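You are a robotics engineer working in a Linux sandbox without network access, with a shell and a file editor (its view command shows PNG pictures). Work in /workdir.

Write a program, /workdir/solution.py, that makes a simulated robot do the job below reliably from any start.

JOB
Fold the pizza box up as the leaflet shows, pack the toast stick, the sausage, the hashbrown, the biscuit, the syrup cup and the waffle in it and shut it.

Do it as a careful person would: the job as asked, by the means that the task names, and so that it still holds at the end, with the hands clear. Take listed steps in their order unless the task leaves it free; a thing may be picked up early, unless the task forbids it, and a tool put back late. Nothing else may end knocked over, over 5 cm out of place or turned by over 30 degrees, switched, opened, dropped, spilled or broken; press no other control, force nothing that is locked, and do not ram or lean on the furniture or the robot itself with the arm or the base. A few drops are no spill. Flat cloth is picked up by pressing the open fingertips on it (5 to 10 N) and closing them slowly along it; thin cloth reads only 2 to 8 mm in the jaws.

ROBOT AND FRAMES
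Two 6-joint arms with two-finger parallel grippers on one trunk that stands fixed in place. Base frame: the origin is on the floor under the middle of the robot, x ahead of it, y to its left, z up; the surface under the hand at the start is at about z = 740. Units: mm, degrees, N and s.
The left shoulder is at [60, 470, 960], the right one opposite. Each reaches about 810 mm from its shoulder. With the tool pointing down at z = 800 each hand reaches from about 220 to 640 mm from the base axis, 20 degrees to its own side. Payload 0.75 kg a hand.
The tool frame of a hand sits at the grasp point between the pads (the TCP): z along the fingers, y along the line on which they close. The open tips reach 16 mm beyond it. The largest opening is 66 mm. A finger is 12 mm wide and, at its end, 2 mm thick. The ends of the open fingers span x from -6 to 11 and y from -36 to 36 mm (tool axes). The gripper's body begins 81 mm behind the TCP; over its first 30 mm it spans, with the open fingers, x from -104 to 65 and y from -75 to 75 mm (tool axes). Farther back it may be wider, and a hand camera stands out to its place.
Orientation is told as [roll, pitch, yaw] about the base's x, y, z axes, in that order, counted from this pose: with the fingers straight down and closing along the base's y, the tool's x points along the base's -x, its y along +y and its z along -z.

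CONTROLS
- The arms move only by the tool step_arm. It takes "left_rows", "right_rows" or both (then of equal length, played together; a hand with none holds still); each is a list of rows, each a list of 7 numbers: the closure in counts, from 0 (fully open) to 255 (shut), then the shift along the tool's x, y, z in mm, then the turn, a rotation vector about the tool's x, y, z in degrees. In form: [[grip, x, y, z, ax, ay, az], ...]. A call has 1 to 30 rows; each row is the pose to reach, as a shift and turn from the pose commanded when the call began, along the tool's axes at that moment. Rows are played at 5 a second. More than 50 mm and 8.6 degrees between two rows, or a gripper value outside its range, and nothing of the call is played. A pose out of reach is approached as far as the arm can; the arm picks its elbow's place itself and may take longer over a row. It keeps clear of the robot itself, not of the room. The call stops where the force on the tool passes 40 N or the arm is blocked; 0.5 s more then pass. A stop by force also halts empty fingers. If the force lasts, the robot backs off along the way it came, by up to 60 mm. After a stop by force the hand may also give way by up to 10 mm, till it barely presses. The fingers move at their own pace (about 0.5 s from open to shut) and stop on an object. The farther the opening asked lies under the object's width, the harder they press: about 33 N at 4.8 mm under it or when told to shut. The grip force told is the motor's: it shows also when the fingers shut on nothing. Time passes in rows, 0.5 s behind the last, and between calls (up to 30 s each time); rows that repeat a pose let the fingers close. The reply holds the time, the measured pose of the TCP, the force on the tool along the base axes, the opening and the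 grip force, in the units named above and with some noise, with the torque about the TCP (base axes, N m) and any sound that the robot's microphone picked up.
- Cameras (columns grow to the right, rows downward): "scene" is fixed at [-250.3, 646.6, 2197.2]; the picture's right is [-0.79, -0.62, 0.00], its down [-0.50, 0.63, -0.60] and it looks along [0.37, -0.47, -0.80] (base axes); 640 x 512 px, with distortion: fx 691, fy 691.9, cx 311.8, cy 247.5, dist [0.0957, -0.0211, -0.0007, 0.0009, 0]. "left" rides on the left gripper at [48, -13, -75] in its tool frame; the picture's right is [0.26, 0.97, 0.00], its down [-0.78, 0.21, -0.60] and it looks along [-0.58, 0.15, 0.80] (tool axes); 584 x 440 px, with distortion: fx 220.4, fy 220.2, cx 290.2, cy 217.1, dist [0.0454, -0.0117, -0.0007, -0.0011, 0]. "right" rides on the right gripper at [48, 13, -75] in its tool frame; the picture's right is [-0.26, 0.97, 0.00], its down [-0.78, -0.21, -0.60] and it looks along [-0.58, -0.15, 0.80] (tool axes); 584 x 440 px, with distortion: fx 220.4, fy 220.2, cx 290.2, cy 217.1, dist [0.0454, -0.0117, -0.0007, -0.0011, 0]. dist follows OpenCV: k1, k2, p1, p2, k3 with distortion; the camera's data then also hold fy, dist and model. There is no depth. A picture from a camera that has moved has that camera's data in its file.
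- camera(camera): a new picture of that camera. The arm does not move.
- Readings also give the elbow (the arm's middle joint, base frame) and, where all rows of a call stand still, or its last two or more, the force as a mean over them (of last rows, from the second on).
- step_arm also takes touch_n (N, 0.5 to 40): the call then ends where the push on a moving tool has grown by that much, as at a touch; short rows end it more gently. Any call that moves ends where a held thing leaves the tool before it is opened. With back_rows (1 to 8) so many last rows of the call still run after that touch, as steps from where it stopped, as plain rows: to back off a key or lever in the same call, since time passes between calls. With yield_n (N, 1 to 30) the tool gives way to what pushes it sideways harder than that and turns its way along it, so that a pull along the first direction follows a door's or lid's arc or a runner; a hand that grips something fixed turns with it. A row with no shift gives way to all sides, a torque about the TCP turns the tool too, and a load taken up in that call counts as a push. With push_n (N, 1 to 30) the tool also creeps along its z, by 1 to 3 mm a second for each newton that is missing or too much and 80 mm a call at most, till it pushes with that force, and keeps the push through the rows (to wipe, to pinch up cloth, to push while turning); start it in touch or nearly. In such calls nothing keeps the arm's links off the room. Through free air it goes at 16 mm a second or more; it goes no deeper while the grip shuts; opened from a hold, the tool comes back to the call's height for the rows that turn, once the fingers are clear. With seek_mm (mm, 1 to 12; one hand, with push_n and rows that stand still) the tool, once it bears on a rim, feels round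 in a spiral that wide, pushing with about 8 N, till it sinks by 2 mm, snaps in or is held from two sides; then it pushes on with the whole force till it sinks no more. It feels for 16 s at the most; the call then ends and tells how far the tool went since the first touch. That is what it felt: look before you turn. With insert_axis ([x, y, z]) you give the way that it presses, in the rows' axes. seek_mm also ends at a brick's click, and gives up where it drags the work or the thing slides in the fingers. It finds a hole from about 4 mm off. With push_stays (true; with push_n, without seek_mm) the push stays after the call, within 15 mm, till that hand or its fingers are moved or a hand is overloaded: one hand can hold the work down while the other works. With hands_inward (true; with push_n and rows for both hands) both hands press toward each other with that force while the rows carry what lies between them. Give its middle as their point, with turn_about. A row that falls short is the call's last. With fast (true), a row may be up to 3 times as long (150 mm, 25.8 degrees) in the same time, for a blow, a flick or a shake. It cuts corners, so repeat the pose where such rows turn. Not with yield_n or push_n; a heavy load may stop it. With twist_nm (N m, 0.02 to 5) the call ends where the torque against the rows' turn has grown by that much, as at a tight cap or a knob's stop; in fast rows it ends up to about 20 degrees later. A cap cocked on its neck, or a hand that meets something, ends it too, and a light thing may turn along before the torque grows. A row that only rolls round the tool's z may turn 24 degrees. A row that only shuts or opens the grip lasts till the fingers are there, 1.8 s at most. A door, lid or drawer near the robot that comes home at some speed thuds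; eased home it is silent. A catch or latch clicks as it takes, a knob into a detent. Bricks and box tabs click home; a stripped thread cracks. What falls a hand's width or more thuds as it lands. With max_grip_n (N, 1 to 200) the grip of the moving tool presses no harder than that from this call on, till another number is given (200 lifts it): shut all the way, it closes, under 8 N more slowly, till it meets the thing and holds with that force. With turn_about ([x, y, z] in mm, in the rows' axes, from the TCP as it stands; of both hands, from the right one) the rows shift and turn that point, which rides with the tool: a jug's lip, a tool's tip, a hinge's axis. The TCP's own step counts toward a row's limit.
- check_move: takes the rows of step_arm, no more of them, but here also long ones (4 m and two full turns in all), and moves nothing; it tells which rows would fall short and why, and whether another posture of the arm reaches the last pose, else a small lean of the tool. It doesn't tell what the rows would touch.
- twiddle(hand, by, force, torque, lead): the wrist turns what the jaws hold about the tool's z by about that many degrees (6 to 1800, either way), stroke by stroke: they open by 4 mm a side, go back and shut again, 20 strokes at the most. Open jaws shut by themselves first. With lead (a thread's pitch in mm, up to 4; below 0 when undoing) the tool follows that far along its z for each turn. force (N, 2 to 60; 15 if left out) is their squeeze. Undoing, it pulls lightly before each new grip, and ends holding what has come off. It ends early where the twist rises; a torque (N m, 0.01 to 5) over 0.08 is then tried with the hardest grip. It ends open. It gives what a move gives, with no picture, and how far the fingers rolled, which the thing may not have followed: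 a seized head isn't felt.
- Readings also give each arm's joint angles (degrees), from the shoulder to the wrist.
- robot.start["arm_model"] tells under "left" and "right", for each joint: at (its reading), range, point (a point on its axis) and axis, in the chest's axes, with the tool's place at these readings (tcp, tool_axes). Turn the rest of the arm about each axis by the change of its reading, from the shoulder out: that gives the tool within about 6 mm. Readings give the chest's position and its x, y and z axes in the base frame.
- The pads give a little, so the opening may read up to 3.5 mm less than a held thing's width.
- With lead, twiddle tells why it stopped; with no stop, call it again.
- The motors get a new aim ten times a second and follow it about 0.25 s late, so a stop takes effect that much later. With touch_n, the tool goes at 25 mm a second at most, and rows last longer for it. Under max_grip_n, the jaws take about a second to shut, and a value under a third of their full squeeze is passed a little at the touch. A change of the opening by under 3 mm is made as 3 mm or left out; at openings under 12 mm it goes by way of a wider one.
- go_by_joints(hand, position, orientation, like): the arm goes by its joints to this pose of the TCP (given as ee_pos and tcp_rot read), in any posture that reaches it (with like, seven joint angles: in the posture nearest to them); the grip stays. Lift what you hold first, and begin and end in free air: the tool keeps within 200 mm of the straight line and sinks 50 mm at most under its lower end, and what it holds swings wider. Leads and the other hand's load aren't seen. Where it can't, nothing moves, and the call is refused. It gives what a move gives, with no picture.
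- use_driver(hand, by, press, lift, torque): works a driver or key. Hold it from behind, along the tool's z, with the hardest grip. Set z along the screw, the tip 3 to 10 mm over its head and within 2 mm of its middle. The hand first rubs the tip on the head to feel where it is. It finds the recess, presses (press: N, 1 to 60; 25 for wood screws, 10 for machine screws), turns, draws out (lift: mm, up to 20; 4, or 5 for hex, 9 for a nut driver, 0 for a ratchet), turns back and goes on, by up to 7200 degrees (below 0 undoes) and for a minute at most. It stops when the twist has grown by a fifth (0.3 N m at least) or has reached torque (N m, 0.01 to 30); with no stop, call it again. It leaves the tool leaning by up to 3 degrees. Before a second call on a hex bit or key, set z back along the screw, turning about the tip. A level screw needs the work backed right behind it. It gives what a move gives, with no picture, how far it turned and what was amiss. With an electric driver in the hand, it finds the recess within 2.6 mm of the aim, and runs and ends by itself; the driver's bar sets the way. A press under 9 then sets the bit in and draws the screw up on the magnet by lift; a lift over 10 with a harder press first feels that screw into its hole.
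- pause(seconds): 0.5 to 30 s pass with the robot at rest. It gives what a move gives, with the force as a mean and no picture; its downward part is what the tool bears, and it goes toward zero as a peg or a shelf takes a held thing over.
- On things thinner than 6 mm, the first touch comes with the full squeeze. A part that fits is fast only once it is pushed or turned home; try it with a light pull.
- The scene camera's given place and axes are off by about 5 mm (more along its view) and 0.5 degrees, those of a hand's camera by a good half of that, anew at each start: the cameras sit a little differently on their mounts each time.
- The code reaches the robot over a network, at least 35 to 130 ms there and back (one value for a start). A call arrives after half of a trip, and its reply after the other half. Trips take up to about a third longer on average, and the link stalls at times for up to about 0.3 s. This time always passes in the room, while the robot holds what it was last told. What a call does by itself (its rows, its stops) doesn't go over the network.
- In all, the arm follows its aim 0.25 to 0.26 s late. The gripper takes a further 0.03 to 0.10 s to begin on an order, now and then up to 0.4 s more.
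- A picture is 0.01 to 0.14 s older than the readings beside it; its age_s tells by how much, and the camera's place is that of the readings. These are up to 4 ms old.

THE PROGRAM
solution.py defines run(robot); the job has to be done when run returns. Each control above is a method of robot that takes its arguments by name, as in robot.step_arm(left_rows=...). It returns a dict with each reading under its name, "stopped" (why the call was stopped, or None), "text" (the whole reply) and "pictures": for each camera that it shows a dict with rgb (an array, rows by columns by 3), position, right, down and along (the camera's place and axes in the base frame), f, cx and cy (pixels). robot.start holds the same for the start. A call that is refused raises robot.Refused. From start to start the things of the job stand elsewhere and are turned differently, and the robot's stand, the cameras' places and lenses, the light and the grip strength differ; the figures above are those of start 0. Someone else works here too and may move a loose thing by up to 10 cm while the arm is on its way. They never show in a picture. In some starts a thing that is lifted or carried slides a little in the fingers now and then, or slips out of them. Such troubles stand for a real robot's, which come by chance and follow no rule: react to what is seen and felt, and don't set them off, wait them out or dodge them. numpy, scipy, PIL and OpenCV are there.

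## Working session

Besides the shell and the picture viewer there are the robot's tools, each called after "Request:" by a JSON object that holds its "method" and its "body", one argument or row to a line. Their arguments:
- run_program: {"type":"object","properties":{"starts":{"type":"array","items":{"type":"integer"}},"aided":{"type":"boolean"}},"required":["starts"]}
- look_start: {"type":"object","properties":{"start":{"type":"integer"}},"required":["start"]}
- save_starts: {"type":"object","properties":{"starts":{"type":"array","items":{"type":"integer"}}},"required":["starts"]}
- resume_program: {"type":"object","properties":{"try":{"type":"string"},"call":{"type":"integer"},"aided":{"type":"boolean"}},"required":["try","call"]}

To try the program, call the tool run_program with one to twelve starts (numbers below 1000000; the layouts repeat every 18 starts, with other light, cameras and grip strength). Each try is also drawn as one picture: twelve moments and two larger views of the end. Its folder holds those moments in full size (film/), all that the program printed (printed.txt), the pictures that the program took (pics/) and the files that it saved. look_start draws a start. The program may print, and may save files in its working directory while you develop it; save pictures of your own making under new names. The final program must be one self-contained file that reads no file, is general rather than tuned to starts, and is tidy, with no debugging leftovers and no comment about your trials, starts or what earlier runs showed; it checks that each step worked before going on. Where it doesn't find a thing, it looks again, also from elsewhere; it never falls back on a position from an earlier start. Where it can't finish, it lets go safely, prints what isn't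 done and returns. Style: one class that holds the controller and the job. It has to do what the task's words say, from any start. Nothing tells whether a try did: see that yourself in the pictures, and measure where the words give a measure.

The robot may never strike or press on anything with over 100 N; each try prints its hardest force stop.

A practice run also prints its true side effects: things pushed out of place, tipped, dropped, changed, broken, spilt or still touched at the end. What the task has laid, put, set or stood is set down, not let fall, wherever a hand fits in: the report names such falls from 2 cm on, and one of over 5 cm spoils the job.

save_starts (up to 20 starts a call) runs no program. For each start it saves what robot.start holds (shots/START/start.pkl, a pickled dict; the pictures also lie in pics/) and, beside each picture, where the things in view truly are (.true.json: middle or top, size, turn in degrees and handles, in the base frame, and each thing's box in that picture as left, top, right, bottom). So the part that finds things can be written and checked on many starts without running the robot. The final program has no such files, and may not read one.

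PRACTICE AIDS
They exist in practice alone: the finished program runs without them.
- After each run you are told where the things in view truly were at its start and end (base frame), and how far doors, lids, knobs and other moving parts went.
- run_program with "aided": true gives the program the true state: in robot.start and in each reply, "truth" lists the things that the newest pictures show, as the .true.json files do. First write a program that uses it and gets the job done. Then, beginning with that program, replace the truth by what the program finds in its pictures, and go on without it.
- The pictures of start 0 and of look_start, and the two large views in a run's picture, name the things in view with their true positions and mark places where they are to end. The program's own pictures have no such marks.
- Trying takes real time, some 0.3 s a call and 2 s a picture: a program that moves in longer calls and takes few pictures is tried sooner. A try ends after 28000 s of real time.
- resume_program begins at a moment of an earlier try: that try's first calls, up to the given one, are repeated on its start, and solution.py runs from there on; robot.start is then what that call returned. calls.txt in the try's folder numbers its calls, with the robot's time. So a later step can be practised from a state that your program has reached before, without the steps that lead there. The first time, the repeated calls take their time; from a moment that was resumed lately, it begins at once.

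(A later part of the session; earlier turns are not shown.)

```bash
cd /workdir; cat src/b_motion.py
```

```text
class PizzaBoxJob:
    """The arms' controller, the estimator of arms and box, and the job."""

    def __init__(self, robot):
        self.robot = robot
        self.reading = robot.start
        self.state = np.zeros(STATE_SIZE)
        spread = np.full(STATE_SIZE, 1e-3)
        for hand in HANDS:
            spread[JOINTS[hand]] = [0.7, 0.6, 0.6, 2.2, 2.2, 2.5]
            spread[MOUNT[hand]] = 0.35
        spread[SCENE] = [6, 6, 8, 0.5, 0.5, 0.5]
        self.covariance = np.diag(spread ** 2)
        self.camera_shift = {hand: np.zeros(3) for hand in HANDS}
        self.command = {}
        self.aim = {}
        self.trend = {hand: np.zeros(6) for hand in HANDS}
        self.trim = {hand: np.zeros(6) for hand in HANDS}
        self.effort = {hand: np.zeros(6) for hand in HANDS}
        self.width = {hand: OPEN for hand in HANDS}
        self.force = {hand: np.zeros(3) for hand in HANDS}
        self.load = {hand: np.zeros(3) for hand in HANDS}
        self.squeeze = 200.0
        self.carrying = False
        self.room = self.support = None

    # ------------------------------------------------------------------ the arms

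    def call(self, control, **arguments):
        reply = getattr(self.robot, control)(**arguments)
        if "left_ee_pos" in reply:
            self.reading = reply
        return reply

    def read_pose(self, hand):
        tool = from_rpy(self.reading[hand + "_tcp_rot"])
        return vec(*self.reading[hand + "_ee_pos"]) + tool @ TIP, tool

    def read_joints(self, hand):
        rough = np.delete(vec(*self.reading[hand + "_joint angles"]), 2)
        fine = inverse(hand, *self.read_pose(hand), like=rough)
        return rough if fine is None else fine

    def joints(self, hand):
        """The true joint angles, as far as they are known."""
        return self.read_joints(hand) + self.state[JOINTS[hand]]

    def pose(self, hand):
        return forward(hand, self.joints(hand))

    def leeway(self, hand, q):
        """How far each joint is from its limits; below zero for a pose that is out of reach."""
        if q is None:
            return -np.ones(6)
        read = q - self.state[JOINTS[hand]]
        return np.minimum(read - JOINT_LOW, JOINT_HIGH - read)

    def reaches(self, hand, tip, tool, margin=4.0):
        return self.leeway(hand, inverse(hand, tip, tool)).min() > margin

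    def order(self, hand, tip, tool):
        """Commands a pose outright; rows count from the commanded pose, which a stop leaves unknown."""
        self.command[hand] = tip, tool
        self.call("go_by_joints", hand=hand, position=list(map(float, tip - tool @ TIP)),
                  orientation=list(map(float, to_rpy(tool))))

    def anchor(self, hand):
        self.aim[hand], self.force[hand], self.effort[hand] = self.joints(hand), np.zeros(3), np.zeros(6)
        self.order(hand, *self.read_pose(hand))

    def motor_pose(self, hand, q, force, trend):
        """The pose to command so that the soft joints, moving with that trend, are at q and exert the force."""
        elbow, wrist, tip, _, axes = links(hand, q)
        reach = np.hypot(*(wrist - SHOULDER[hand])[:2])
        sag = vec(0, 0.0024 * reach, 0.37, 0, 0, 0)
        friction = vec(0.15, 0.15 + 0.0014 * reach, 0.48, 0.2, 0.27, 0.17)
        pivots = np.array([SHOULDER[hand]] * 2 + [elbow] + [wrist] * 3)
        torque = np.cross(axes, tip - pivots) @ force / 1000
        lead = friction * trend - sag + torque / STIFFNESS + self.trim[hand] + self.effort[hand]
        return forward(hand, q - self.state[JOINTS[hand]] + lead)

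    def play(self, tracks, trend=None):
        """Plays, for each hand, a list of (joint angles, opening, force), one entry a row.

        The lead that overcomes the joints' friction is taken back at the end: a joint that rests has none.
        """
        count = max(len(track) for track in tracks.values()) + 2
        poses = {}
        for hand, track in tracks.items():
            poses[hand] = []
            for k, (q, width, force) in enumerate(track + track[-1:] * (count - len(track))):
                if k < len(track):
                    self.trend[hand] = np.clip((q - self.aim[hand]) / 0.04, -1, 1) if trend is None else trend
                self.aim[hand], self.width[hand], self.force[hand] = q, width, force
                poses[hand].append((*self.motor_pose(hand, q, force, self.trend[hand] * (k <= len(track))), width))
        rows = [{hand: poses[hand][i] for hand in tracks} for i in range(count)]
        while rows:
            batch, last = [], self.command
            while rows and len(batch) < 30:
                now = rows[0]
                parts = 1 + int(max(max(np.linalg.norm(now[h][0] - last[h][0]) / 47,
                                        np.linalg.norm(turn_of(last[h][1].T @ now[h][1])) / 8.4) for h in tracks))
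                last = {h: (*self.between(last[h], now[h], 1 / parts), now[h][2]) for h in tracks}
                if any(np.linalg.norm(turn_of(self.command[h][1].T @ last[h][1])) > 150 for h in tracks):
                    break
                batch.append(last)
                rows = rows[parts == 1:]
            rows = batch[self.send(batch):] + rows

    def send(self, batch):
        """Sends one call's rows; tells how many of them were played."""
        arguments = {}
        for hand in batch[0]:
            tip, tool = self.command[hand]
            arguments[hand + "_rows"] = [
                [float(np.clip(255 * (1 - width / OPEN), 0, 255)),
                 *map(float, (p - r @ TIP - tip + tool @ TIP) @ tool), *map(float, turn_of(tool.T @ r))]
                for p, r, width in (row[hand] for row in batch)]
        reply = self.call("step_arm", max_grip_n=self.squeeze, **arguments)
        stop = reply["stopped"] or ""
        if "left the tool" in stop and not self.carrying:
            played = int(re.search(r"row (\d+)", stop).group(1))
            for hand, (tip, tool, _) in batch[played - 1].items():
                self.order(hand, tip, tool)
            return played
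        if stop or "out of reach" in reply["text"]:
            for hand in batch[0]:
                self.anchor(hand)
            raise Failed("the arm stopped short: " + (stop or "out of reach"))
        for hand in batch[0]:
            self.command[hand] = batch[-1][hand][:2]
        return len(batch)

    @staticmethod
    def between(a, b, share):
        return a[0] + (b[0] - a[0]) * share, a[1] @ turn(turn_of(a[1].T @ b[1]) * share)

    def track(self, hand, waypoints, speed, start=None, least=1):
        """Rows along straight lines through waypoints: (tip, tool[, opening[, force]])."""
        q, width, force = start or (self.aim[hand], self.width[hand], self.force[hand])
        here = forward(hand, q)
        rows = []
        for tip, tool, *rest in waypoints:
            new_width = rest[0] if rest and rest[0] is not None else width
            new_force = rest[1] if len(rest) > 1 else np.zeros(3)
            count = max(least, int(np.ceil(max(np.linalg.norm(tip - here[0]) / speed,
                                               np.linalg.norm(turn_of(here[1].T @ tool)) / 7.5))))
            for k in range(1, count + 1):
                q = inverse(hand, *self.between(here, (tip, tool), k / count), like=q)
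                if self.leeway(hand, q).min() < 0:
                    raise Failed(f"the {hand} hand can't reach {np.round(tip)}")
                rows.append((q, width + (new_width - width) * k / count, force + (new_force - force) * k / count))
            here, width, force = (tip, tool), new_width, new_force
        return rows

    def move(self, hand, *waypoints, speed=35.0):
        self.play({hand: self.track(hand, waypoints, speed)})

    def settle(self, hand, tolerance=1.2, tries=4):
        """In free air, trims the command till the tip rests where it was aimed."""
        for _ in range(tries):
            if np.linalg.norm(self.pose(hand)[0] - forward(hand, self.aim[hand])[0]) < tolerance:
                break
            error = self.aim[hand] - self.joints(hand)
            away = np.abs(error) > [0.05, 0.07, 0.08, 0.2, 0.15, 0.3]
            onward = away & (np.sign(error) * self.trend[hand] > 0.9)
            self.trim[hand] += np.clip(error, -1, 1) * np.where(onward, 0.9, 0.4 * away)
            self.play({hand: [(self.aim[hand], self.width[hand], self.force[hand])]}, np.sign(error) * away)

    def strive(self, hand):
        """Under a load, asks more of the joints that have given way; tells how far off the tip is."""
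        limit = vec(3.5, 1.5, 1.2, 1.5, 1.0, 2.0)
        self.effort[hand] = np.clip(self.effort[hand] + 0.9 * (self.aim[hand] - self.joints(hand)), -limit, limit)
        return np.linalg.norm(self.pose(hand)[0] - forward(hand, self.aim[hand])[0])

    def grip(self, hand, width, rows=1):
        self.play({hand: [(self.aim[hand], width, self.force[hand])] * rows})

    def strain(self, hand, poses):
        """How awkward a series of poses is for the arm: near its limits, with the wrist straight, or close to the
        robot's frame or the other hand."""
        q, cost = None, 0.0
        other = hull(*self.pose(HANDS[hand == "left"]))
        for tip, tool, *_ in poses:
            q = inverse(hand, tip, tool, like=q)
            room = self.leeway(hand, q)
            if room.min() < 4:
                return np.inf
            balls = hull(tip, tool)
            gap = (np.linalg.norm(balls[:, None] - other, axis=2) - HULL[:, 3] - HULL[:, 3:]).min()
            cost = max(cost, excess(20 - room).sum() + 2 * excess(20 - abs(q[4])) + 2 * excess(20 - gap)
                       + excess(BEAM - (balls[:, 0] - HULL[:, 3]).min()))
        return cost + abs(inverse(hand, *poses[0][:2])[5] - self.aim[hand][5]) / 60

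    def travel(self, hand, tip, tool, width=None, height=TABLE + 110):
        """Goes up to a height, over by the joints, and straight down to a pose."""
        here, axes = forward(hand, self.aim[hand])
        self.effort[hand] = np.zeros(6)
        width = self.width[hand] if width is None else width
        rows = self.track(hand, [(here + Z * max(height - here[2], 0), axes)], 45) if here[2] < height - 5 else []
        start, opening = (rows[-1][0] if rows else self.aim[hand]), self.width[hand]
        above = tip + Z * max(height - tip[2], 0)
        goal = inverse(hand, above, tool)
        if self.leeway(hand, goal).min() < 0:
            raise Failed(f"the {hand} hand can't reach {np.round(tip)}")
        way = [forward(hand, start + (goal - start) * k / 20) for k in range(21)]
        count = 1 + int(20 * max(max(np.linalg.norm(b[0] - a[0]) / 42, np.linalg.norm(turn_of(a[1].T @ b[1])) / 7.5)
                                 for a, b in zip(way, way[1:])))
        q = start
        for k in range(1, count + 1):
            q = start + (goal - start) * k / count
            place, axes = forward(hand, q)
            lifted = inverse(hand, place + Z * max(min(height, above[2]) - place[2], 0), axes, like=q)
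            rows.append((q if lifted is None else lifted, opening + (width - opening) * k / count, np.zeros(3)))
        self.play({hand: rows + self.track(hand, [(tip, tool, width)], 30, start=rows[-1])})

    def regulate(self, hand, force, most=9.0):
        """Trims what is asked of the joints toward that force on the world; tells how much push is missing."""
        miss = vec(*self.reading[hand + "_contact_force"]) + force
        miss[:2] -= np.clip(miss[:2], -1.5, 1.5)
        self.force[hand] = self.force[hand] + np.clip(miss * [0.5, 0.5, 0.8], -most, most)
        return -miss[2]

    def bear(self, hand, waypoints, force, speed=7.0, rows=14):
        """Goes through waypoints while the fingertips bear on the card, in the end with that force."""
        track = self.track(hand, waypoints, speed)
        rise = (force - self.load[hand]) / len(track)
        for k in range(0, len(track), rows):
            part = track[k:k + rows]
            self.play({hand: [(q, width, self.force[hand] + rise * (i + 1)) for i, (q, width, _) in enumerate(part)]})
            self.load[hand] = self.load[hand] + rise * len(part)
            self.regulate(hand, self.load[hand], 4.0)

    def press(self, hand, pose, push):
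        """Comes down to a pose and presses till the force is there."""
        self.load[hand] = -Z * push
        track = self.track(hand, [pose], 6)
        self.play({hand: track + [(*track[-1][:2], -Z * push * share) for share in (0, 0.5, 1)]})
        for _ in range(6):
            if abs(self.regulate(hand, -Z * push)) < 3.5:
                return
            self.grip(hand, self.width[hand])
        raise Failed(f"the {hand} hand finds nothing to press on")
```

```bash
cd /workdir; cat src/c_vision.py src/c_wplace.py
```

```text
    # ------------------------------------------------------------------ seeing

    def shoot(self, name):
        """A new picture, with the joint angles and the mount of the camera that took it."""
        picture = dict(self.call("camera", camera=name)["pictures"][name], name=name)
        if name in HANDS:
            tip, tool = self.read_pose(name)
            picture["joints"] = self.read_joints(name)
            picture["mount"] = ((picture["position"] - tip) @ tool, tool.T @ camera_axes(picture))
            picture["opening"] = self.reading[name + "_width"]
        return picture

    def camera_pose(self, picture, state=None):
        """The camera's true place and axes."""
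        state = self.state if state is None else state
        name = picture["name"]
        if name == "scene":
            return picture["position"] + state[SCENE][:3], turn(state[SCENE][3:]) @ camera_axes(picture)
        tip, tool = forward(name, picture["joints"] + state[JOINTS[name]])
        tool = turn(state[WOBBLE][3:]) @ tool @ turn(state[MOUNT[name]])
        place, axes = picture["mount"]
        return tip + state[WOBBLE][:3] + tool @ (place + self.camera_shift[name]), tool @ axes

    def project(self, picture, points, state=None):
        place, axes = self.camera_pose(picture, state)
        return pixels(picture, (points - place) @ axes)

    def sight_fingers(self, pictures):
        """Finds how a hand's camera sits, from the edges of the open fingers in its pictures."""
        lines = []
        for s in (-1, 1):
            lines += [((2.5, 33 * s, 0), (-3.5, 33 * s, 0), Z), ((-5.6, 33 * s, -4.7), (-9.6, 33 * s, -57.7), -X),
                      ((6.05, 37.6 * s, -4.7), (10.9, 46.9 * s, -27.7), Y * s)]
        points = np.concatenate([np.linspace(a, b, 8) for a, b, _ in lines])
        ways = np.repeat([unit(vec(*b) - vec(*a)) for a, b, _ in lines], 8, 0)
        outs = np.repeat([out for _, _, out in lines], 8, 0)
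        first = pictures[0]
        red = np.mean([cv2.GaussianBlur(p["rgb"][..., 0].astype(np.float32), (0, 0), 0.7) for p in pictures], 0)
        place, axes = first["mount"]
        shift = vec(0, 0, -1.7)

        def seen(offset, at=points):
            return pixels(first, (at - place - offset) @ axes)

        for span in (18, 10, 5, 3):
            spot = seen(shift)
            normal = unit(seen(shift, points + ways) - spot)[:, ::-1] * [-1, 1]
            normal *= np.sign(((seen(shift, points + outs) - spot) * normal).sum(1))[:, None]
            steps = np.arange(-span - 2, span + 2.01, 0.25)
            line = sample(red, spot[:, None] + steps[:, None] * normal[:, None])
            rise = (line[:, 12:-4] - line[:, 4:-12]) / (line[:, :-16] + 30)
            found = rise.max(1) > 0.25
            target = spot + steps[8:-8][rise.argmax(1), None] * normal
            for _ in range(5):
                miss = ((target - seen(shift)) * normal).sum(1)
                slope = np.stack([((seen(shift + d) - seen(shift)) * normal).sum(1) for d in np.eye(3)], 1)
                weight = found / (1 + (miss / max(0.5, span / 5)) ** 2)
                shift = shift + np.linalg.solve(slope.T @ (slope * weight[:, None]) + np.eye(3) / 50,
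                                                slope.T @ (weight * miss) - shift / 50)
        self.camera_shift[first["name"]] = shift

    def top_view(self, picture, height, corner, size, scale):
        """The picture as seen from straight above at that height; rows run along x, columns along y."""
        x, y = np.meshgrid(*(corner[i] + np.arange(0, size[i], scale) for i in (0, 1)), indexing="ij")
        place, axes = self.camera_pose(picture)
        points = (np.stack([x, y, np.full_like(x, height)], -1) - place) @ axes
        spot = pixels(picture, points).astype(np.float32)
        spot[np.hypot(points[..., 0], points[..., 1]) > 1.8 * points[..., 2]] = -9
        return cv2.remap(picture["rgb"], spot[..., 0], spot[..., 1], cv2.INTER_LINEAR)

    def find_blank(self, picture):
        """Finds the flat blank anywhere on the table; tells how well it matches, from 0 to 1."""
        corner, scale, half = vec(-250, -1150), 5.0, 72
        view = self.top_view(picture, TABLE + CARD, corner, (1400, 2100), scale).astype(np.float32)
        warmth = np.log((view[..., 0] + 8) / (view[..., 2] + 8))
        card = ((warmth < 0.42) & (view[..., 2] > 85)).astype(np.float32)
        wood = ((warmth > 0.55) & (view[..., 0] > 60)).astype(np.float32)
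        middle = vec(0, -90, 0)
        best = (-1,)
        for yaw in range(-180, 180, 3):
            shape = np.zeros((2 * half + 1,) * 2, np.uint8)
            for *_, outline in PANELS.values():
                points = (np.c_[outline, np.zeros(len(outline))] - middle) @ turn(Z * yaw).T / scale + half
                cv2.fillPoly(shape, [np.round(points[:, 1::-1]).astype(np.int32)], 1)
            rim = cv2.dilate(shape, np.ones((7, 7))) - shape
            score = cv2.matchTemplate(card - wood, np.float32(shape / shape.sum() - 0.5 * rim / rim.sum()),
                                      cv2.TM_CCORR) / 1.5
            row, column = np.unravel_index(score.argmax(), score.shape)
            best = max(best, (score.max(), yaw, row, column))
        score, yaw, row, column = best
        self.state[BOX] = [*(corner + (vec(row, column) + half) * scale - (turn(Z * yaw) @ middle)[:2]), yaw]
        self.forget(BOX, [15, 15, 3])
        return score

    def map_table(self, pictures):
        """Maps how far each place lies from the table's rim and from the things that stand on it."""
        views = [self.top_view(picture, TABLE, MAP_CORNER, MAP_SIZE, MAP_STEP) for picture in pictures]
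        blank = np.zeros(views[0].shape[:2], np.uint8)
        for *_, outline in PANELS.values():
            corners = np.array([self.at(x, y, 0)[:2] for x, y in outline])
            cv2.fillPoly(blank, [np.int32((corners - MAP_CORNER)[:, ::-1] / MAP_STEP + 0.5)], 1)
        around = cv2.dilate(blank, np.ones((21, 21))) > blank
        table = cv2.dilate(blank, np.ones((5, 5)))
        for view in views:
            red, green, blue = cv2.split(cv2.GaussianBlur(view.astype(np.float32), (0, 0), 0.7) + 8)
            hue, warm = np.log(red / green), np.log(red / blue) > 0.42
            table |= (warm & (red > 0.6 * np.median(red[around & warm]))
                      & (np.abs(hue - np.median(hue[around & warm])) < 0.17))
        parts = cv2.connectedComponents(cv2.morphologyEx(table, cv2.MORPH_OPEN, np.ones((7, 7))))[1]
        table = parts == np.median(parts[blank > 0])
        unseen = cv2.dilate(np.uint8(~views[0].any(-1)), np.ones((5, 5))) > 0
        free = table | unseen & (depth_map(table) > -70)
        free[:int(np.median(table[:, blank.any(0)].argmax(0))) + 6] = True
        self.room, self.support = depth_map(free), depth_map(table)

    def forget(self, where, spread):
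        """Widens the doubt about a part of the state."""
        index = np.atleast_1d(np.arange(STATE_SIZE)[where])
        self.covariance[index, index] += np.square(spread)

    def edge_points(self, state, local):
        poses = panel_poses(state)
        points = np.zeros_like(local)
        for name, (rotation, shift) in poses.items():
            mine = EDGE_PANEL == name
            points[mine] = local[mine] @ rotation.T + shift
        return points

    @staticmethod
    def hidden(eye, points, state):
        """Which of the box's edge points lie behind another of its panels."""
        covered = np.zeros(len(points), bool)
        for name, (rotation, shift) in panel_poses(state).items():
            a, b = (eye - shift) @ rotation - Z * CARD / 2, (points - shift) @ rotation - Z * CARD / 2
            crosses = (a[2] * b[:, 2] < 0) & (np.abs(b[:, 2]) > CARD / 2 + 0.5) & (EDGE_PANEL != name)
            outline = np.float32(PANELS[name][3])
            for i in np.flatnonzero(crosses & ~covered):
                hit = a + (b[i] - a) * a[2] / (a[2] - b[i, 2])
                covered[i] = cv2.pointPolygonTest(outline, (hit[0], hit[1]), True) > -3
        return covered

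    @staticmethod
    def tints(picture):
        """The picture's blue, in which card is bright, and its warmth, in which wood is."""
        rgb = cv2.GaussianBlur(picture["rgb"].astype(np.float32), (0, 0), 0.7)
        return rgb[..., 2], np.log((rgb[..., 0] + 8) / (rgb[..., 2] + 8))

    def search(self, picture, panels, step):
        """The state with the box moved, by some steps of that many mm, to where its outline best parts card from wood."""
        blue, warmth = self.tints(picture)
        card, wood = (warmth < 0.42) & (blue > 55), warmth > 0.55
        eye, axes = self.camera_pose(picture)
        points = self.edge_points(self.state, EDGE_PLACE + Z * CARD / 2)
        out = self.edge_points(self.state, EDGE_PLACE + Z * CARD / 2 + EDGE_OUT) - points
        pick = np.flatnonzero(~self.hidden(eye, points, self.state) & np.isin(EDGE_PANEL, panels))[::2]
        ray = unit(points - eye)
        out = unit(out - ray * (out * ray).sum(1, keepdims=True))
        margin = (0.7 * step + 2 * np.linalg.norm(points - eye, axis=1) / picture["f"])[:, None]
        steps = np.arange(-10, 11)
        shifts = np.stack(np.meshgrid(steps, steps, [0]), -1).reshape(-1, 1, 3)
        middle, best = self.at(0, 0, 0), (-np.inf,)
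        for yaw in np.arange(-8, 9) * 0.35 * step:
            spots = []
            for side in (-1, 1):
                moved = ((points + side * margin * out)[pick] - middle) @ turn(Z * yaw).T + middle + shifts * step
                ahead = (moved - eye) @ axes
                spot = np.round(pixels(picture, ahead)).astype(int)
                inside = np.all((spot >= 0) & (spot < card.shape[::-1]), -1) & in_view(ahead)
                spots.append((spot[..., 1] * inside, spot[..., 0] * inside))
            score = ((card[spots[0]] & wood[spots[1]]).sum(1) - 0.5 * (wood[spots[0]] & inside).sum(1)
                     - 0.5 * np.linalg.norm(shifts[:, 0], axis=1) - 1.5 * abs(yaw) / step)
            best = max(best, (score.max(), *shifts[score.argmax(), 0, :2] * step, yaw))
        state = self.state.copy()
        state[BOX] += best[1:]
        return state

    def fit_edges(self, picture, state, prior, panels):
        """Fits the state, from a guess, to the cut edges of these panels."""
        blue, warmth = self.tints(picture)
        trust = np.linalg.inv(self.covariance)
        loose = np.diag(self.covariance) > 1e-4
        for limit in (24, 14, 8, 5, 3, 3):
            eye, axes = self.camera_pose(picture, state)
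            floor = self.edge_points(state, EDGE_PLACE)
            up = self.edge_points(state, EDGE_PLACE + Z) - floor
            local = EDGE_PLACE + np.outer(((eye - floor) * up).sum(1) > 0, Z * CARD)

            def seen(state, at=local):
                return self.project(picture, self.edge_points(state, at), state)

            spot = seen(state)
            normal = unit(seen(state, local + EDGE_WAY) - spot)[:, ::-1] * [-1, 1]
            normal *= np.sign(((seen(state, local + EDGE_OUT) - spot) * normal).sum(1))[:, None]
            slope = np.zeros((len(spot), STATE_SIZE))
            slope[:, loose] = np.stack([((seen(state + d) - spot) * normal).sum(1) / 0.01
                                        for d in np.eye(STATE_SIZE)[loose] * 0.01], 1)
            points = self.edge_points(state, local)
            visible = (np.isin(EDGE_PANEL, panels) & in_view((points - eye) @ axes) & ~self.hidden(eye, points, state)
                       & np.all((spot > 4) & (spot < vec(*blue.shape[::-1]) - 5), 1))
            doubt = np.sqrt(np.einsum("ij,jk,ik->i", slope, self.covariance, slope))
            span = np.minimum(limit, 3 + 3 * doubt)[:, None]
            steps = np.arange(-limit - 4, limit + 4.01, 0.5)
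            where = spot[:, None] + steps[:, None] * normal[:, None]
            b, w = sample(blue, where), sample(warmth, where)
            steps = steps[8:-8]
            fall = b[:, 6:-10] - b[:, 10:-6]
            card_ends = (w[:, 2:-14] < 0.42) & (b[:, 2:-14] > 55) & (np.maximum(w[:, 13:-3], w[:, 16:]) > w[:, 2:-14] + 0.25)
            score = fall * card_ends * (np.abs(steps) <= span) * (1 - 0.3 * (steps / span) ** 2)
            k, i = score[:, 1:-1].argmax(1) + 1, np.arange(len(spot))
            before, peak, after = fall[i, k - 1], fall[i, k], fall[i, k + 1]
            usable = visible & (score[i, k] > 12) & (peak >= before) & (peak >= after)
            miss = steps[k] + 0.25 * (before - after) / np.minimum(before - 2 * peak + after, -1e-6)
            step = np.zeros(STATE_SIZE)
            for round_ in range(6):
                noise = max(0.5, limit / (3 + 1.5 * round_))
                weight = usable * 0.2 / noise ** 2 / (1 + ((miss - slope @ step) / noise) ** 2) ** 2
                posterior = np.linalg.inv(slope.T @ (slope * weight[:, None]) + trust)
                step = posterior @ (slope.T @ (weight * miss) - trust @ (state - prior))
            state = state + step
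        wrong = visible & (w[:, :6].min(1) > 0.55) & (b[:, :6].min(1) > 15)
        return Fit(state, (posterior + posterior.T) / 2, (usable & (np.abs(miss - slope @ step) < 1.2)).sum(), wrong.sum())

    def observe(self, picture):
        """Corrects the state by a picture of the box, trying several guesses where the doubt is wide."""
        self.state[WOBBLE] = 0
        self.covariance[WOBBLE, :] = self.covariance[:, WOBBLE] = 0
        self.forget(WOBBLE, [0.7, 0.7, 0.7, 0.2, 0.2, 0.2])
        doubt = np.sqrt(np.diag(self.covariance))
        unsure = [name for name in CREASES if doubt[FOLD[name]] > 10]
        panels = [name for name in PANELS if not any(name in family(other) for other in unsure)]
        guesses = [self.state] + [self.search(picture, panels, step)
                                  for step, least in ((3.5, 1), (11.0, 10)) if doubt[BOX][2] > least]

        def best_of(fits):
            return max(fits, key=lambda fit: fit.right - fit.wrong)

        best = best_of(self.fit_edges(picture, guess, self.state, panels) for guess in guesses)
        for name in unsure:
            panels += [name] + [other for other in family(name) if other not in unsure]
            guesses = np.tile([best.state, self.state], (5, 1, 1))
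            guesses[1:, :, FOLD[name]] = [[0], [35], [65], [90]]
            best = best_of(self.fit_edges(picture, guess, prior, panels) for guess, prior in guesses)
        self.seen(picture, best)
        if best.right < 16 + 3 * best.wrong:
            raise Failed("the box isn't where it was")
        self.state, self.covariance = best.state, best.covariance

    # ------------------------------------------------------------------ the box's frame

    def at(self, x, y, z):
        """A point of the box's frame in the base frame."""
        return turn(Z * self.state[BOX][2]) @ vec(x, y, z) + vec(*self.state[BOX][:2], TABLE)

    def way(self, x, y, z):
        return turn(Z * self.state[BOX][2]) @ vec(x, y, z)

    def local(self, point):
        return (point - self.at(0, 0, 0)) @ turn(Z * self.state[BOX][2])

    def tool(self, along, closing):
        """Tool axes with the fingers along one direction of the box's frame, closing along another."""
        z = unit(self.way(*along))
        x = unit(np.cross(self.way(*closing), z))
        return np.array([x, np.cross(z, x), z]).T

    # ------------------------------------------------------------------ finding the box and moving it

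    def look(self, camera="right"):
        self.observe(self.shoot(camera))

    def angle(self, name):
        """A fold's angle, the inner wall's with that of the wall's top; 0 while it is in doubt."""
        share = np.isin(np.arange(STATE_SIZE), [FOLD[name], FOLD["top" if name == "inner" else name]]) * 1.0
        return share @ self.state * (share @ self.covariance @ share < 7 ** 2)

    def disturb(self, name, angle):
        """Notes that a panel is being worked on, and should end at about that angle."""
        self.state[FOLD[name]] = angle
        self.forget(FOLD[name], 15)
        if name == "inner":
            self.state[[FOLD["top"], FOLD[name]]] = angle / 2
        self.forget(BOX, [8, 8, 3])
        for other in CREASES:
            self.forget(FOLD[other], 3 * (self.state[FOLD[other]] > 20) * (name in family(other)))

    def park(self, hand):
        self.travel(hand, PARKED[hand], DOWN, OPEN)

    def view(self, point, heading):
        """Brings the right hand near a point of the box's frame, with its camera turned about that way."""
        tip = self.at(*point)
        radial = (tip - SHOULDER["right"]) * [1, 1, 0]
        tip += X * excess(BEAM + 115 - tip[0]) - unit(radial) * excess(np.linalg.norm(radial) - 520)
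        tools = (turn(Z * (self.state[BOX][2] + heading + extra)) @ DOWN for extra in (0, 20, -20, 40, -40))
        tool = next((tool for tool in tools if self.reaches("right", tip, tool, 6)), DOWN)
        self.travel("right", tip, tool, OPEN)

    def relocate(self):
        """Finds the box anew: from above, then over a wider range, then with the scene camera."""
        for camera, spread in (("right", [12, 12, 4]), ("right", [60, 60, 14]), ("scene", [60, 60, 14])):
            if camera == "scene":
                self.park("right")
            else:
                self.view((10, -80, 210), 0)
            self.forget(BOX, spread)
            try:
                return self.look(camera)
            except Failed:
                continue
        raise Failed("the box can't be found")

    def best_place(self, costs):
        """Among poses of the box, the one at which one of these ways of doing a step costs least.

        A cost is a function of `spot`, which tells where a point of the box lies in each pose.
        Returns the pose, the side wall by which to move the box there, and the best way's index.
        """
        walls = [side for side in SIDES if self.angle(side) > 66]
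        steps = np.arange(-20, 21) * 12.0
        moves = np.stack(np.meshgrid(steps, steps, np.arange(-10, 11) * 6.0 if walls else [0.0]), -1).reshape(-1, 3)
        moving = moves.any(1)

        def spot(x, y, share=1.0):
            poses = self.state[BOX] + moves * share
            cos, sin = np.cos(np.radians(poses[:, 2])), np.sin(np.radians(poses[:, 2]))
            return poses[:, :2] + np.stack([cos * x - sin * y, sin * x + cos * y], -1)

        front = max(self.local(self.edge_points(self.state, EDGE_PLACE))[:, 1].max(), 104) + 2
        rim = np.concatenate([np.linspace(a, b, 8) for s in (1, -1) for a, b in (
            ((0, front), (s * 95, front)), ((s * 95, front), (s * 150, min(front - 45, 150))),
            ((s * 150, min(front - 45, 150)), (s * 150, -100)), ((s * 150, -100), (s * 136, -325)),
            ((s * 136, -325), (s * 40, -395)))])
        room, *midway = (np.min([on_map(self.room, spot(*point, share)) for point in rim], 0)
                         for share in (1, 0.35, 0.7))
        tightest = np.min([room, *midway], 0)
        total = (3 * moving * excess(18 - room) + 30 * excess(min(room[~moving][0] - 3, 8) - tightest)
                 + 3 * excess(60 - np.minimum(*(on_map(self.support, spot(0, y)) for y in (0, -160))))
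                 + excess(110 - np.min([spot(*point)[:, 0] for point in rim[::4]], 0))
                 + 16 * moving + 0.04 * np.linalg.norm(moves * [1, 1, 3], axis=1))
        handles = np.array([self.upright_cost(spot(SIDES[side] * 99, -30), 90) + self.upright_cost(
            spot(SIDES[side] * 99, -30, 0), 90) for side in walls] or [0 * total])
        ways = np.array([cost(spot) for cost in costs])
        total += handles.min(0) * moving + ways.min(0)
        best = total.argmin()
        self.log("place", moves[best], round(total[best]), round(ways[:, best].min()), "now", round(total[~moving][0]), "room", round(room[best]))
        return self.state[BOX] + moves[best], walls and walls[handles[:, best].argmin()], ways[:, best].argmin()

    @staticmethod
    def upright_cost(places, span):
        """The cost of working at these places with the right hand upright, when it is that wide."""
        reach = np.linalg.norm(places - SHOULDER["right"][:2], axis=-1)
        return 2 * (excess(BEAM + span - places[:, 0]) + excess(reach - 555) + excess(250 - reach))

    def crease_cost(self, name, along, spot):
        """The cost of raising a panel there. The arm is stiffest across its own plane, and a push
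        within that plane changes the force on the pin."""
        _, point, axis, _ = PANELS[name]
        origin, axis, out = point + np.abs(axis[:2]) * along, axis[:2], np.cross(Z, axis)[:2]
        radial = spot(*origin) - SHOULDER["right"][:2]
        reach = np.linalg.norm(radial, axis=1)
        cosine = np.clip((radial * (spot(*origin + out) - spot(*origin))).sum(1) / reach, -1, 1)
        angle = np.degrees(np.arccos(cosine))
        margin = np.minimum(
            np.interp(angle, [0, 15, 30, 45, 105, 120, 135, 180], [450, 490, 525, 535, 500, 450, 410, 395]) - reach,
            reach - np.interp(angle, [0, 30, 60, 120, 180], [320, 260, 220, 230, 300]))
        nearest = np.min([spot(*origin + out * a + axis * b)[:, 0] for a, b in (
            (105, 30), (105, -30), (25, 110), (25, -110), (-150, 60), (-150, -60))], 0)
        return (22000 * np.abs(cosine) / reach + 2 * excess(20 - margin) + 2 * excess(BEAM + 5 - nearest)
                + 3 * excess(20 - on_map(self.support, spot(*origin + out * 60))))

    def make_room(self, *costs):
        """Slides the box to where one of these ways of doing a step is easiest; tells which."""
        for count in range(4):
            goal, wall, way = self.best_place(costs)
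            if count == 3 or np.array_equal(goal, self.state[BOX]):
                return way
            if wall:
                self.shift(wall, goal)
            else:
                self.drag(goal)
            self.relocate()

    def drag(self, goal):
        """Presses both fingertips on the middle of the flat blank and slides it to a place."""
        way = vec(*(goal - self.state[BOX])[:2], 0)
        start, tool = self.at(0, -85, CARD), self.tool(-Z, Y)
        self.travel("right", start + Z * 10, tool, OPEN)
        self.press("right", (start, tool, OPEN), 7)
        before = self.pose("right")[0]
        self.bear("right", [(start + way * 1.15, tool, OPEN)], unit(way) * 2.5 - Z * 7, speed=8, rows=7)
        self.state[BOX][:2] += 0.87 * (self.pose("right")[0] - before)[:2]
        self.move("right", (self.pose("right")[0] + Z * 10, tool), speed=5)

    def shift(self, side, goal):
        """Takes a side wall between the fingers and slides the box to a pose."""
        start = self.state[BOX].copy()

        def pose(place, height, sense, width):
            axes = turn(Z * place[2])
            return (vec(*place[:2], TABLE + height) + axes @ vec(SIDES[side] * 99, -30, 0),
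                    axes @ turn(Z * 90 * sense) @ DOWN, width)

        sense = min((1, -1), key=lambda sense: self.strain("right", [pose(p, 28, sense, 0) for p in (start, goal)]))
        self.travel("right", *pose(start, 28, sense, 50))
        self.squeeze = 200.0
        self.grip("right", 0, rows=2)
        if not 0.8 < self.opening() < 5:
            self.disturb(side, 60)
            raise Failed("the side wall isn't between the fingers")
        before = self.pose("right")
        count = 1 + int(abs(goal[2] - start[2]) / 4)
        self.move("right", *[pose(start + (goal - start) * k / count, 29, sense, 0) for k in range(1, count + 1)],
                  speed=16)
        after = self.pose("right")
        yaw = turn_of(after[1] @ before[1].T)[2]
        self.state[BOX] = [*(after[0] + turn(Z * yaw) @ (self.at(0, 0, 0) - before[0]))[:2], start[2] + yaw]
        self.grip("right", 50, rows=2)
```

```bash
cd /workdir; cat src/d_fold.py src/x_job.py
```

```text
    # ------------------------------------------------------------------ folding

    def opening(self, hand="right"):
        return self.reading[hand + "_width"]

    def fingertips(self, hand, sense):
        """Where the pinning fingertip and the working one are."""
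        tip, tool = self.pose(hand)
        half = tool[:, 1] * sense * self.opening(hand) / 2
        return tip - half, tip + half

    @staticmethod
    def spanning(pinning, working, down, sense):
        """The pose and opening with the fingertips at two points and the fingers about along `down`."""
        across = unit(working - pinning)
        along = unit(down - across * (down @ across))
        return ((pinning + working) / 2, np.array([np.cross(across * sense, along), across * sense, along]).T,
                np.linalg.norm(working - pinning))

    def crease(self, name, along):
        """A crease that lies on the table, with the hand's easiest way of standing astride it."""
        parent, (x, y), axis, _ = PANELS[name]
        y -= 3.4 * (name == "inner")
        origin, out = self.at(*vec(x, y, 0) + np.abs(axis) * along), self.way(*np.cross(Z, axis))
        tilts = (0, 10, -10, 18, -18) if self.angle(name) > FLAT else (0,)
        aside = np.cross(Z, out) * 19 * (name in ("inner", "flap"))  # centres the gripper's body between the walls
        options = [Crease(origin + aside * sense, out, sense, tilt, lean)
                   for sense in (1, -1) for tilt in tilts for lean in (STEEPEST, 36, 24)]
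        return min(options, key=lambda crease: abs(crease.tilt) / 3 - 4 * crease.lean + self.strain(
            "right", [self.astride(crease, 5, CARD, lean, 50) for lean in np.linspace(-5, crease.lean, 7)]))

    @staticmethod
    def astride(crease, inset, height, lean, width):
        """The pose with one fingertip that far inside a crease and that high, the other outside it."""
        lean = turn(np.cross(crease.out, Z) * lean)
        across, along = lean @ crease.out, lean @ turn(crease.out * crease.tilt) @ -Z
        side = np.cross(across * crease.sense, along)
        lift = TIP_THICKNESS * max(across[2], 0) + TIP_WIDTH / 2 * abs(side[2])
        return (crease.origin - crease.out * inset + Z * (height + lift) + across * width / 2,
                np.array([side, across * crease.sense, along]).T, width)

    def inset(self, crease):
        """How far inside the crease the pinning fingertip is."""
        return (crease.origin - self.fingertips("right", crease.sense)[0]) @ crease.out

    def pin(self, crease, inset):
        """Feels for the table with one fingertip and pins the card with the other; returns the lean at
        which the first just clears the table."""
        low = OPEN * np.sin(np.radians(5))
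        self.press("right", self.astride(crease, inset, low, -5, OPEN), 12)
        table = self.fingertips("right", crease.sense)[1][2]
        self.bear("right", [self.astride(crease, inset, CARD, lean, OPEN) for lean in (-2.6, 0)], -Z * PIN)
        card = self.fingertips("right", crease.sense)[0][2]
        self.tell(f"table {table - TABLE:.2f} card {card - table:.2f}")
        return np.degrees((table + 0.6 - card) / (OPEN - 4))

    def pinned(self, crease, inset, steps, push=PIN, pull=0.0, tighter=0.0, speed=7.0):
        """With one fingertip pressed on the card, goes through these leans and openings. A pull inward
        takes the squeeze off that fingertip, so that it doesn't slide."""
        self.bear("right", [(*self.astride(crease, inset, CARD, lean, width)[:2], width - tighter)
                            for lean, width in steps], -Z * push - crease.out * pull, speed)

    def follow(self, crease, inset):
        """The crease where it lies now that the card has gone along with the pinning fingertip."""
        shift = (self.fingertips("right", crease.sense)[0] + crease.out * inset - crease.origin) * [1, 1, 0]
        self.state[BOX][:2] += (crease.out * (shift @ crease.out))[:2]
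        self.force["right"][:2] = self.load["right"][:2]
        return crease._replace(origin=crease.origin + shift)

    def pinch(self, crease, inset, lean, span, length):
        """Shuts the jaws from that span on; tells whether they stop at the panel's edge. A steep
        panel doesn't stop them: it rises along the outer finger."""
        while span > inset + 0.35 * length:
            self.pinned(crease, inset, [(lean, span - 5 * (lean > 20))] * 2, PIN + 2, pull=2, tighter=10, speed=60)
            self.tell(f"pinch {span:.1f} inset {self.inset(crease):.1f}")
            if self.opening() > span - 8:
                return True
            span = self.opening() - 1
        return False

    def roll(self, crease, inset, leans, length):
        """The outer fingertip, which holds the panel's edge, lifts it as the hand rolls over the pinning one."""
        held = self.opening()
        angle = np.arccos(min((held - inset) / length, 1))
        ahead = angle + np.arcsin(inset / length * np.sin(np.radians(leans)))
        spans = held + length * (np.cos(ahead) - np.cos(angle)) - inset * (1 - np.cos(np.radians(leans)))
        self.pinned(crease, inset, zip(leans, spans), PIN + 2, pull=2, tighter=10, speed=60)
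        self.peek(f"rolled {leans[-1]:.0f} {spans[-1]:.1f} inset {self.inset(crease):.1f}")

    def raise_panel(self, name, crease, length):
        """Takes a low panel's edge with one fingertip and rolls it up; one that gets steep is shut farther."""
        angle = self.angle(name)
        inset, level = min(OPEN - 4 - length * np.cos(np.radians(angle)), 16), -1.5
        self.move("right", self.astride(crease, inset, 12, level if angle > FLAT else -5, OPEN), speed=15)
        self.settle("right")
        if angle > FLAT:
            self.press("right", self.astride(crease, inset, CARD, level, OPEN), PIN)
        else:
            level = self.pin(crease, inset)
        inset = self.inset(crease)
        self.disturb(name, min(angle + 24, 60))
        self.squeeze = 8.5
        lean, steep = level, True
        if self.pinch(crease, inset, level, inset + length * np.cos(np.radians(angle)), length):
            held, lean = self.opening(), crease.lean
            start = [level + 1, level + 3]
            if angle <= FLAT:  # the fingertip holds best at the very foot of the edge
                self.pinned(crease, inset, [(level - 0.7, held), (level - 1.2, held)], tighter=3, pull=2, speed=60)
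                self.tell("seated %.2f" % np.subtract(*self.fingertips("right", crease.sense))[2])
                start = np.linspace(level - 0.8, 1, 6)
            self.roll(crease, inset, np.r_[start, np.linspace(3.5, lean, 12)], length)
            steep = angle > 15 and not self.pinch(crease, inset, lean, self.opening() - 1, length)
        if steep and angle > 15:
            self.squeeze = 12.0
            self.pinned(crease, inset, [(max(lean, 20), inset + 6), (crease.lean, 0.67 * inset + 2)], 12,
                        tighter=6, speed=4)
            self.peek("leant")
            self.pinned(crease, inset, [(crease.lean * 0.65, inset + 12), (0, inset + 32)], 8, speed=7)
        else:
            self.pinned(crease, inset, [(max(lean - 5, level), (self.opening() + OPEN) / 2),
                                        (max(lean - 12, level), OPEN), (level, OPEN)], 11, speed=60)
        return self.follow(crease, inset)

    @staticmethod
    def reaching(inset, angle):
        """The lean and opening that put the outer fingertip on a panel that stands at that angle."""
        a, radius = np.radians(angle), 0.7 * inset
        out = inset + TIP_THICKNESS + radius * np.cos(a) + CARD / 2 * np.sin(a)
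        up = radius * np.sin(a) - CARD / 2 * (1 + np.cos(a))
        return np.degrees(np.arctan2(up, out)), np.hypot(out, up) - TIP_THICKNESS

    def flatten(self, name, crease, length, last):
        """Pins the card as far inside a raised panel as the jaws span, and holds the panel bent over to an angle."""
        inset = min(length + 4, OPEN - length * np.cos(np.radians(self.angle(name))) - 6)
        self.move("right", self.astride(crease, inset, 60, -1, OPEN), self.astride(crease, inset, 8, -1, OPEN), speed=15)
        self.settle("right")
        self.press("right", self.astride(crease, inset, CARD, -1, OPEN), PIN)
        inset = self.inset(crease)
        self.disturb(name, lasting(last, HOLD))
        sweep = [self.reaching(inset, angle) for angle in np.linspace(85, last, 7)]
        self.squeeze = 15.0
        self.pinned(crease, inset, sweep, PIN + 3, speed=6)
        self.peek(f"swept {last:.0f} inset {inset:.1f} {self.inset(crease):.1f}")
        self.call("pause", seconds=HOLD)
        self.pinned(crease, inset, sweep[-2::-1] + [(0, OPEN)], 8, speed=6)
        return self.follow(crease, inset)

    def stand_up(self, name, along):
        """Raises a flat panel and bends it over so far that it springs back to about upright."""
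        length, wanted, least, last = STANDING[name.split()[-1]]
        for count in range(9):
            inset = 18 + 32 * (self.state[FOLD[name]] > 45)
            self.travel("right", *self.astride(self.crease(name, along), inset, 62, 0, OPEN),
                        height=TABLE + (62 if count else 110))
            self.look()
            angle, crease = self.angle(name), self.crease(name, along)
            self.log("crease", name, along, crease.sense, crease.tilt, crease.lean, round(angle))
            if angle >= least:
                return
            if angle < 45:
                crease = self.raise_panel(name, crease, length)
            else:
                last = min(last + (wanted - angle) / 0.65 * (angle > 72), 178)
                crease = self.flatten(name, crease, length, last)
            inset, width = self.inset(crease), self.width["right"]
            self.move("right", self.astride(crease, inset, 8, 0, width),
                      self.astride(crease, inset + (OPEN - width) / 2, 14, 0, OPEN), speed=15)
        raise Failed(f"the {name} panel doesn't stand")

    def retreat(self, hand):
        """Stops pressing, lets go, turns the hand upright over its lower fingertip and lifts it clear."""
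        self.squeeze = 200.0
        tip, tool = self.pose(hand)
        self.aim[hand], self.effort[hand], self.width[hand] = self.joints(hand), np.zeros(6), self.opening(hand)
        half = tool[:, 1] * np.copysign(0.5, tool[2, 1])
        lower, wide = tip - half * self.opening(hand) + Z * 4, np.clip(self.opening(hand) + 15, 30, OPEN)
        upright = turn(unit(np.cross(tool[:, 2], -Z)) * max(np.degrees(np.arccos(-tool[2, 2])) - 8, 0))
        if not self.reaches(hand, tip + Z * 95, upright @ tool, 2):
            upright = np.eye(3)
        self.move(hand, (tip + Z, tool), (tip + Z * 2.5, tool), (tip + Z * 4, tool), (lower + half * wide, tool, wide),
                  speed=4)
        tip = lower + upright @ half * wide
        self.move(hand, (tip, upright @ tool), (tip + Z * excess(TABLE + 95 - tip[2]), upright @ tool), speed=20)

    def attempt(self, step, *arguments, tries=6):
        """Does a step; where it goes wrong, lets go, finds the box anew and tries again."""
        for count in range(tries):
            try:
                if count:
                    self.relocate()
                return step(*arguments)
            except Failed as trouble:
                self.log("RETRY", step.__name__, trouble)
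                for hand in HANDS:
                    if self.pose(hand)[0][2] < TABLE + 65:
                        self.retreat(hand)
                if count == tries - 1:
                    raise

    def fold_all(self, fold, cost, ways):
        """Folds some panels, the easiest first; a way is a panel's name and where to work on it."""
        tried = dict.fromkeys(ways, 0)

        def fold_easiest():
            left = list(tried)
            way = left[self.make_room(*[lambda spot, way=way: cost(*way, spot) + 8 * tried[way] for way in left])]
            tried[way] += 1
            fold(*way)
            return way[0]

        while tried:
            done = self.attempt(fold_easiest)
            tried = {way: count for way, count in tried.items() if way[0] != done}
            self.mark(done.replace(" ", "_"))

    def ear_cost(self, name, corner, spot):
        pin = spot(corner[0] * 76, corner[1] * 60)
        return self.upright_cost(pin, 140) + 5 * excess(40 - on_map(self.support, pin))

    def fold_ear(self, name, corner):
        """One fingertip pins the floor near the corner while the hand turns and shuts the ear against it."""
        s, e = corner

        def pose(sense, heading, width, height=0.0):
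            across = self.way(-s * np.sin(np.radians(heading)), e * np.cos(np.radians(heading)), 0.05)
            pinning = self.at(s * 76, e * 66, CARD + height)
            return self.spanning(pinning, pinning + unit(across) * width, -Z, sense)

        sweep = ((-58, OPEN), (-27, 60), (-8, 53), (14, 35), (33, 18), (52, CARD + 2))
        pose = partial(pose, min((1, -1), key=lambda sense: self.strain("right", [pose(sense, *step) for step in sweep])))
        self.travel("right", *pose(*sweep[0], 62))
        self.settle("right")
        self.move("right", pose(*sweep[0], 8), speed=14)
        self.press("right", pose(*sweep[0]), PIN)
        self.disturb(name, 74 + 8 * (e > 0))
        self.squeeze = 20.0
        self.bear("right", [pose(*step) for step in sweep[1:]], -Z * PIN)
        self.peek("ear over")
        if e > 0:
            self.call("pause", seconds=HOLD)
        self.bear("right", [pose(45, 30), pose(40, OPEN)], -Z * 12, speed=9)
        self.peek("ear free")
        self.move("right", pose(40, OPEN, 10), pose(40, OPEN, 70), speed=25)
        self.relocate()
        if self.angle(name) < 55:
            raise Failed(f"the {name} isn't folded in")

    # ------------------------------------------------------------------ the job

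    def get_ready(self):
        """Clears the view, finds the blank and maps the table; then learns how the right hand and its camera sit."""
        first = dict(self.reading["pictures"]["scene"], name="scene")
        for hand in HANDS:
            self.anchor(hand)
        self.play({hand: self.track(hand, [(PARKED[hand], DOWN)], 45) for hand in HANDS})
        picture = self.shoot("scene")
        self.find_blank(picture)
        self.observe(picture)
        self.map_table([picture, first])
        pictures = []
        for (x, y, z), along, yaw in (((-20, -300, 130), (0, 0, -1), 10), ((-20, -200, 130), (0, -0.3, -1), 80),
                                      ((-50, -60, 130), (0.3, 0, -1), 0), ((0, -60, 130), (0, 0.3, -1), -70),
                                      ((-90, -120, 70), (0, 0, -1), 90)):
            tip = self.at(x, y, z)
            self.travel("right", tip + X * excess(BEAM + 110 - tip[0]), self.tool(along, turn(Z * yaw) @ Y), height=0)
            pictures.append(self.shoot("right"))
        self.sight_fingers(pictures)
        for picture in pictures:
            self.observe(picture)
        self.mark("cal")

    def fold_sides(self):
        self.fold_all(self.stand_up, self.crease_cost, [(side, along) for side in SIDES for along in (-60, 0, 65)])

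    def bend_inner_wall(self):
        self.fold_all(self.stand_up, self.crease_cost, [("inner", 0)])

    def fold_ears(self):
        self.fold_all(self.fold_ear, self.ear_cost, [
            (f"{side} {end} ear", (s, e)) for side, s in SIDES.items() for end, e in (("front", 1), ("back", -1))])

    def fold_wings(self):
        self.fold_all(self.stand_up, self.crease_cost,
                      [(side + " wing", along) for side in SIDES for along in (-225, -265, -305)])
        self.fold_all(self.stand_up, self.crease_cost, [("flap", 0)])
```

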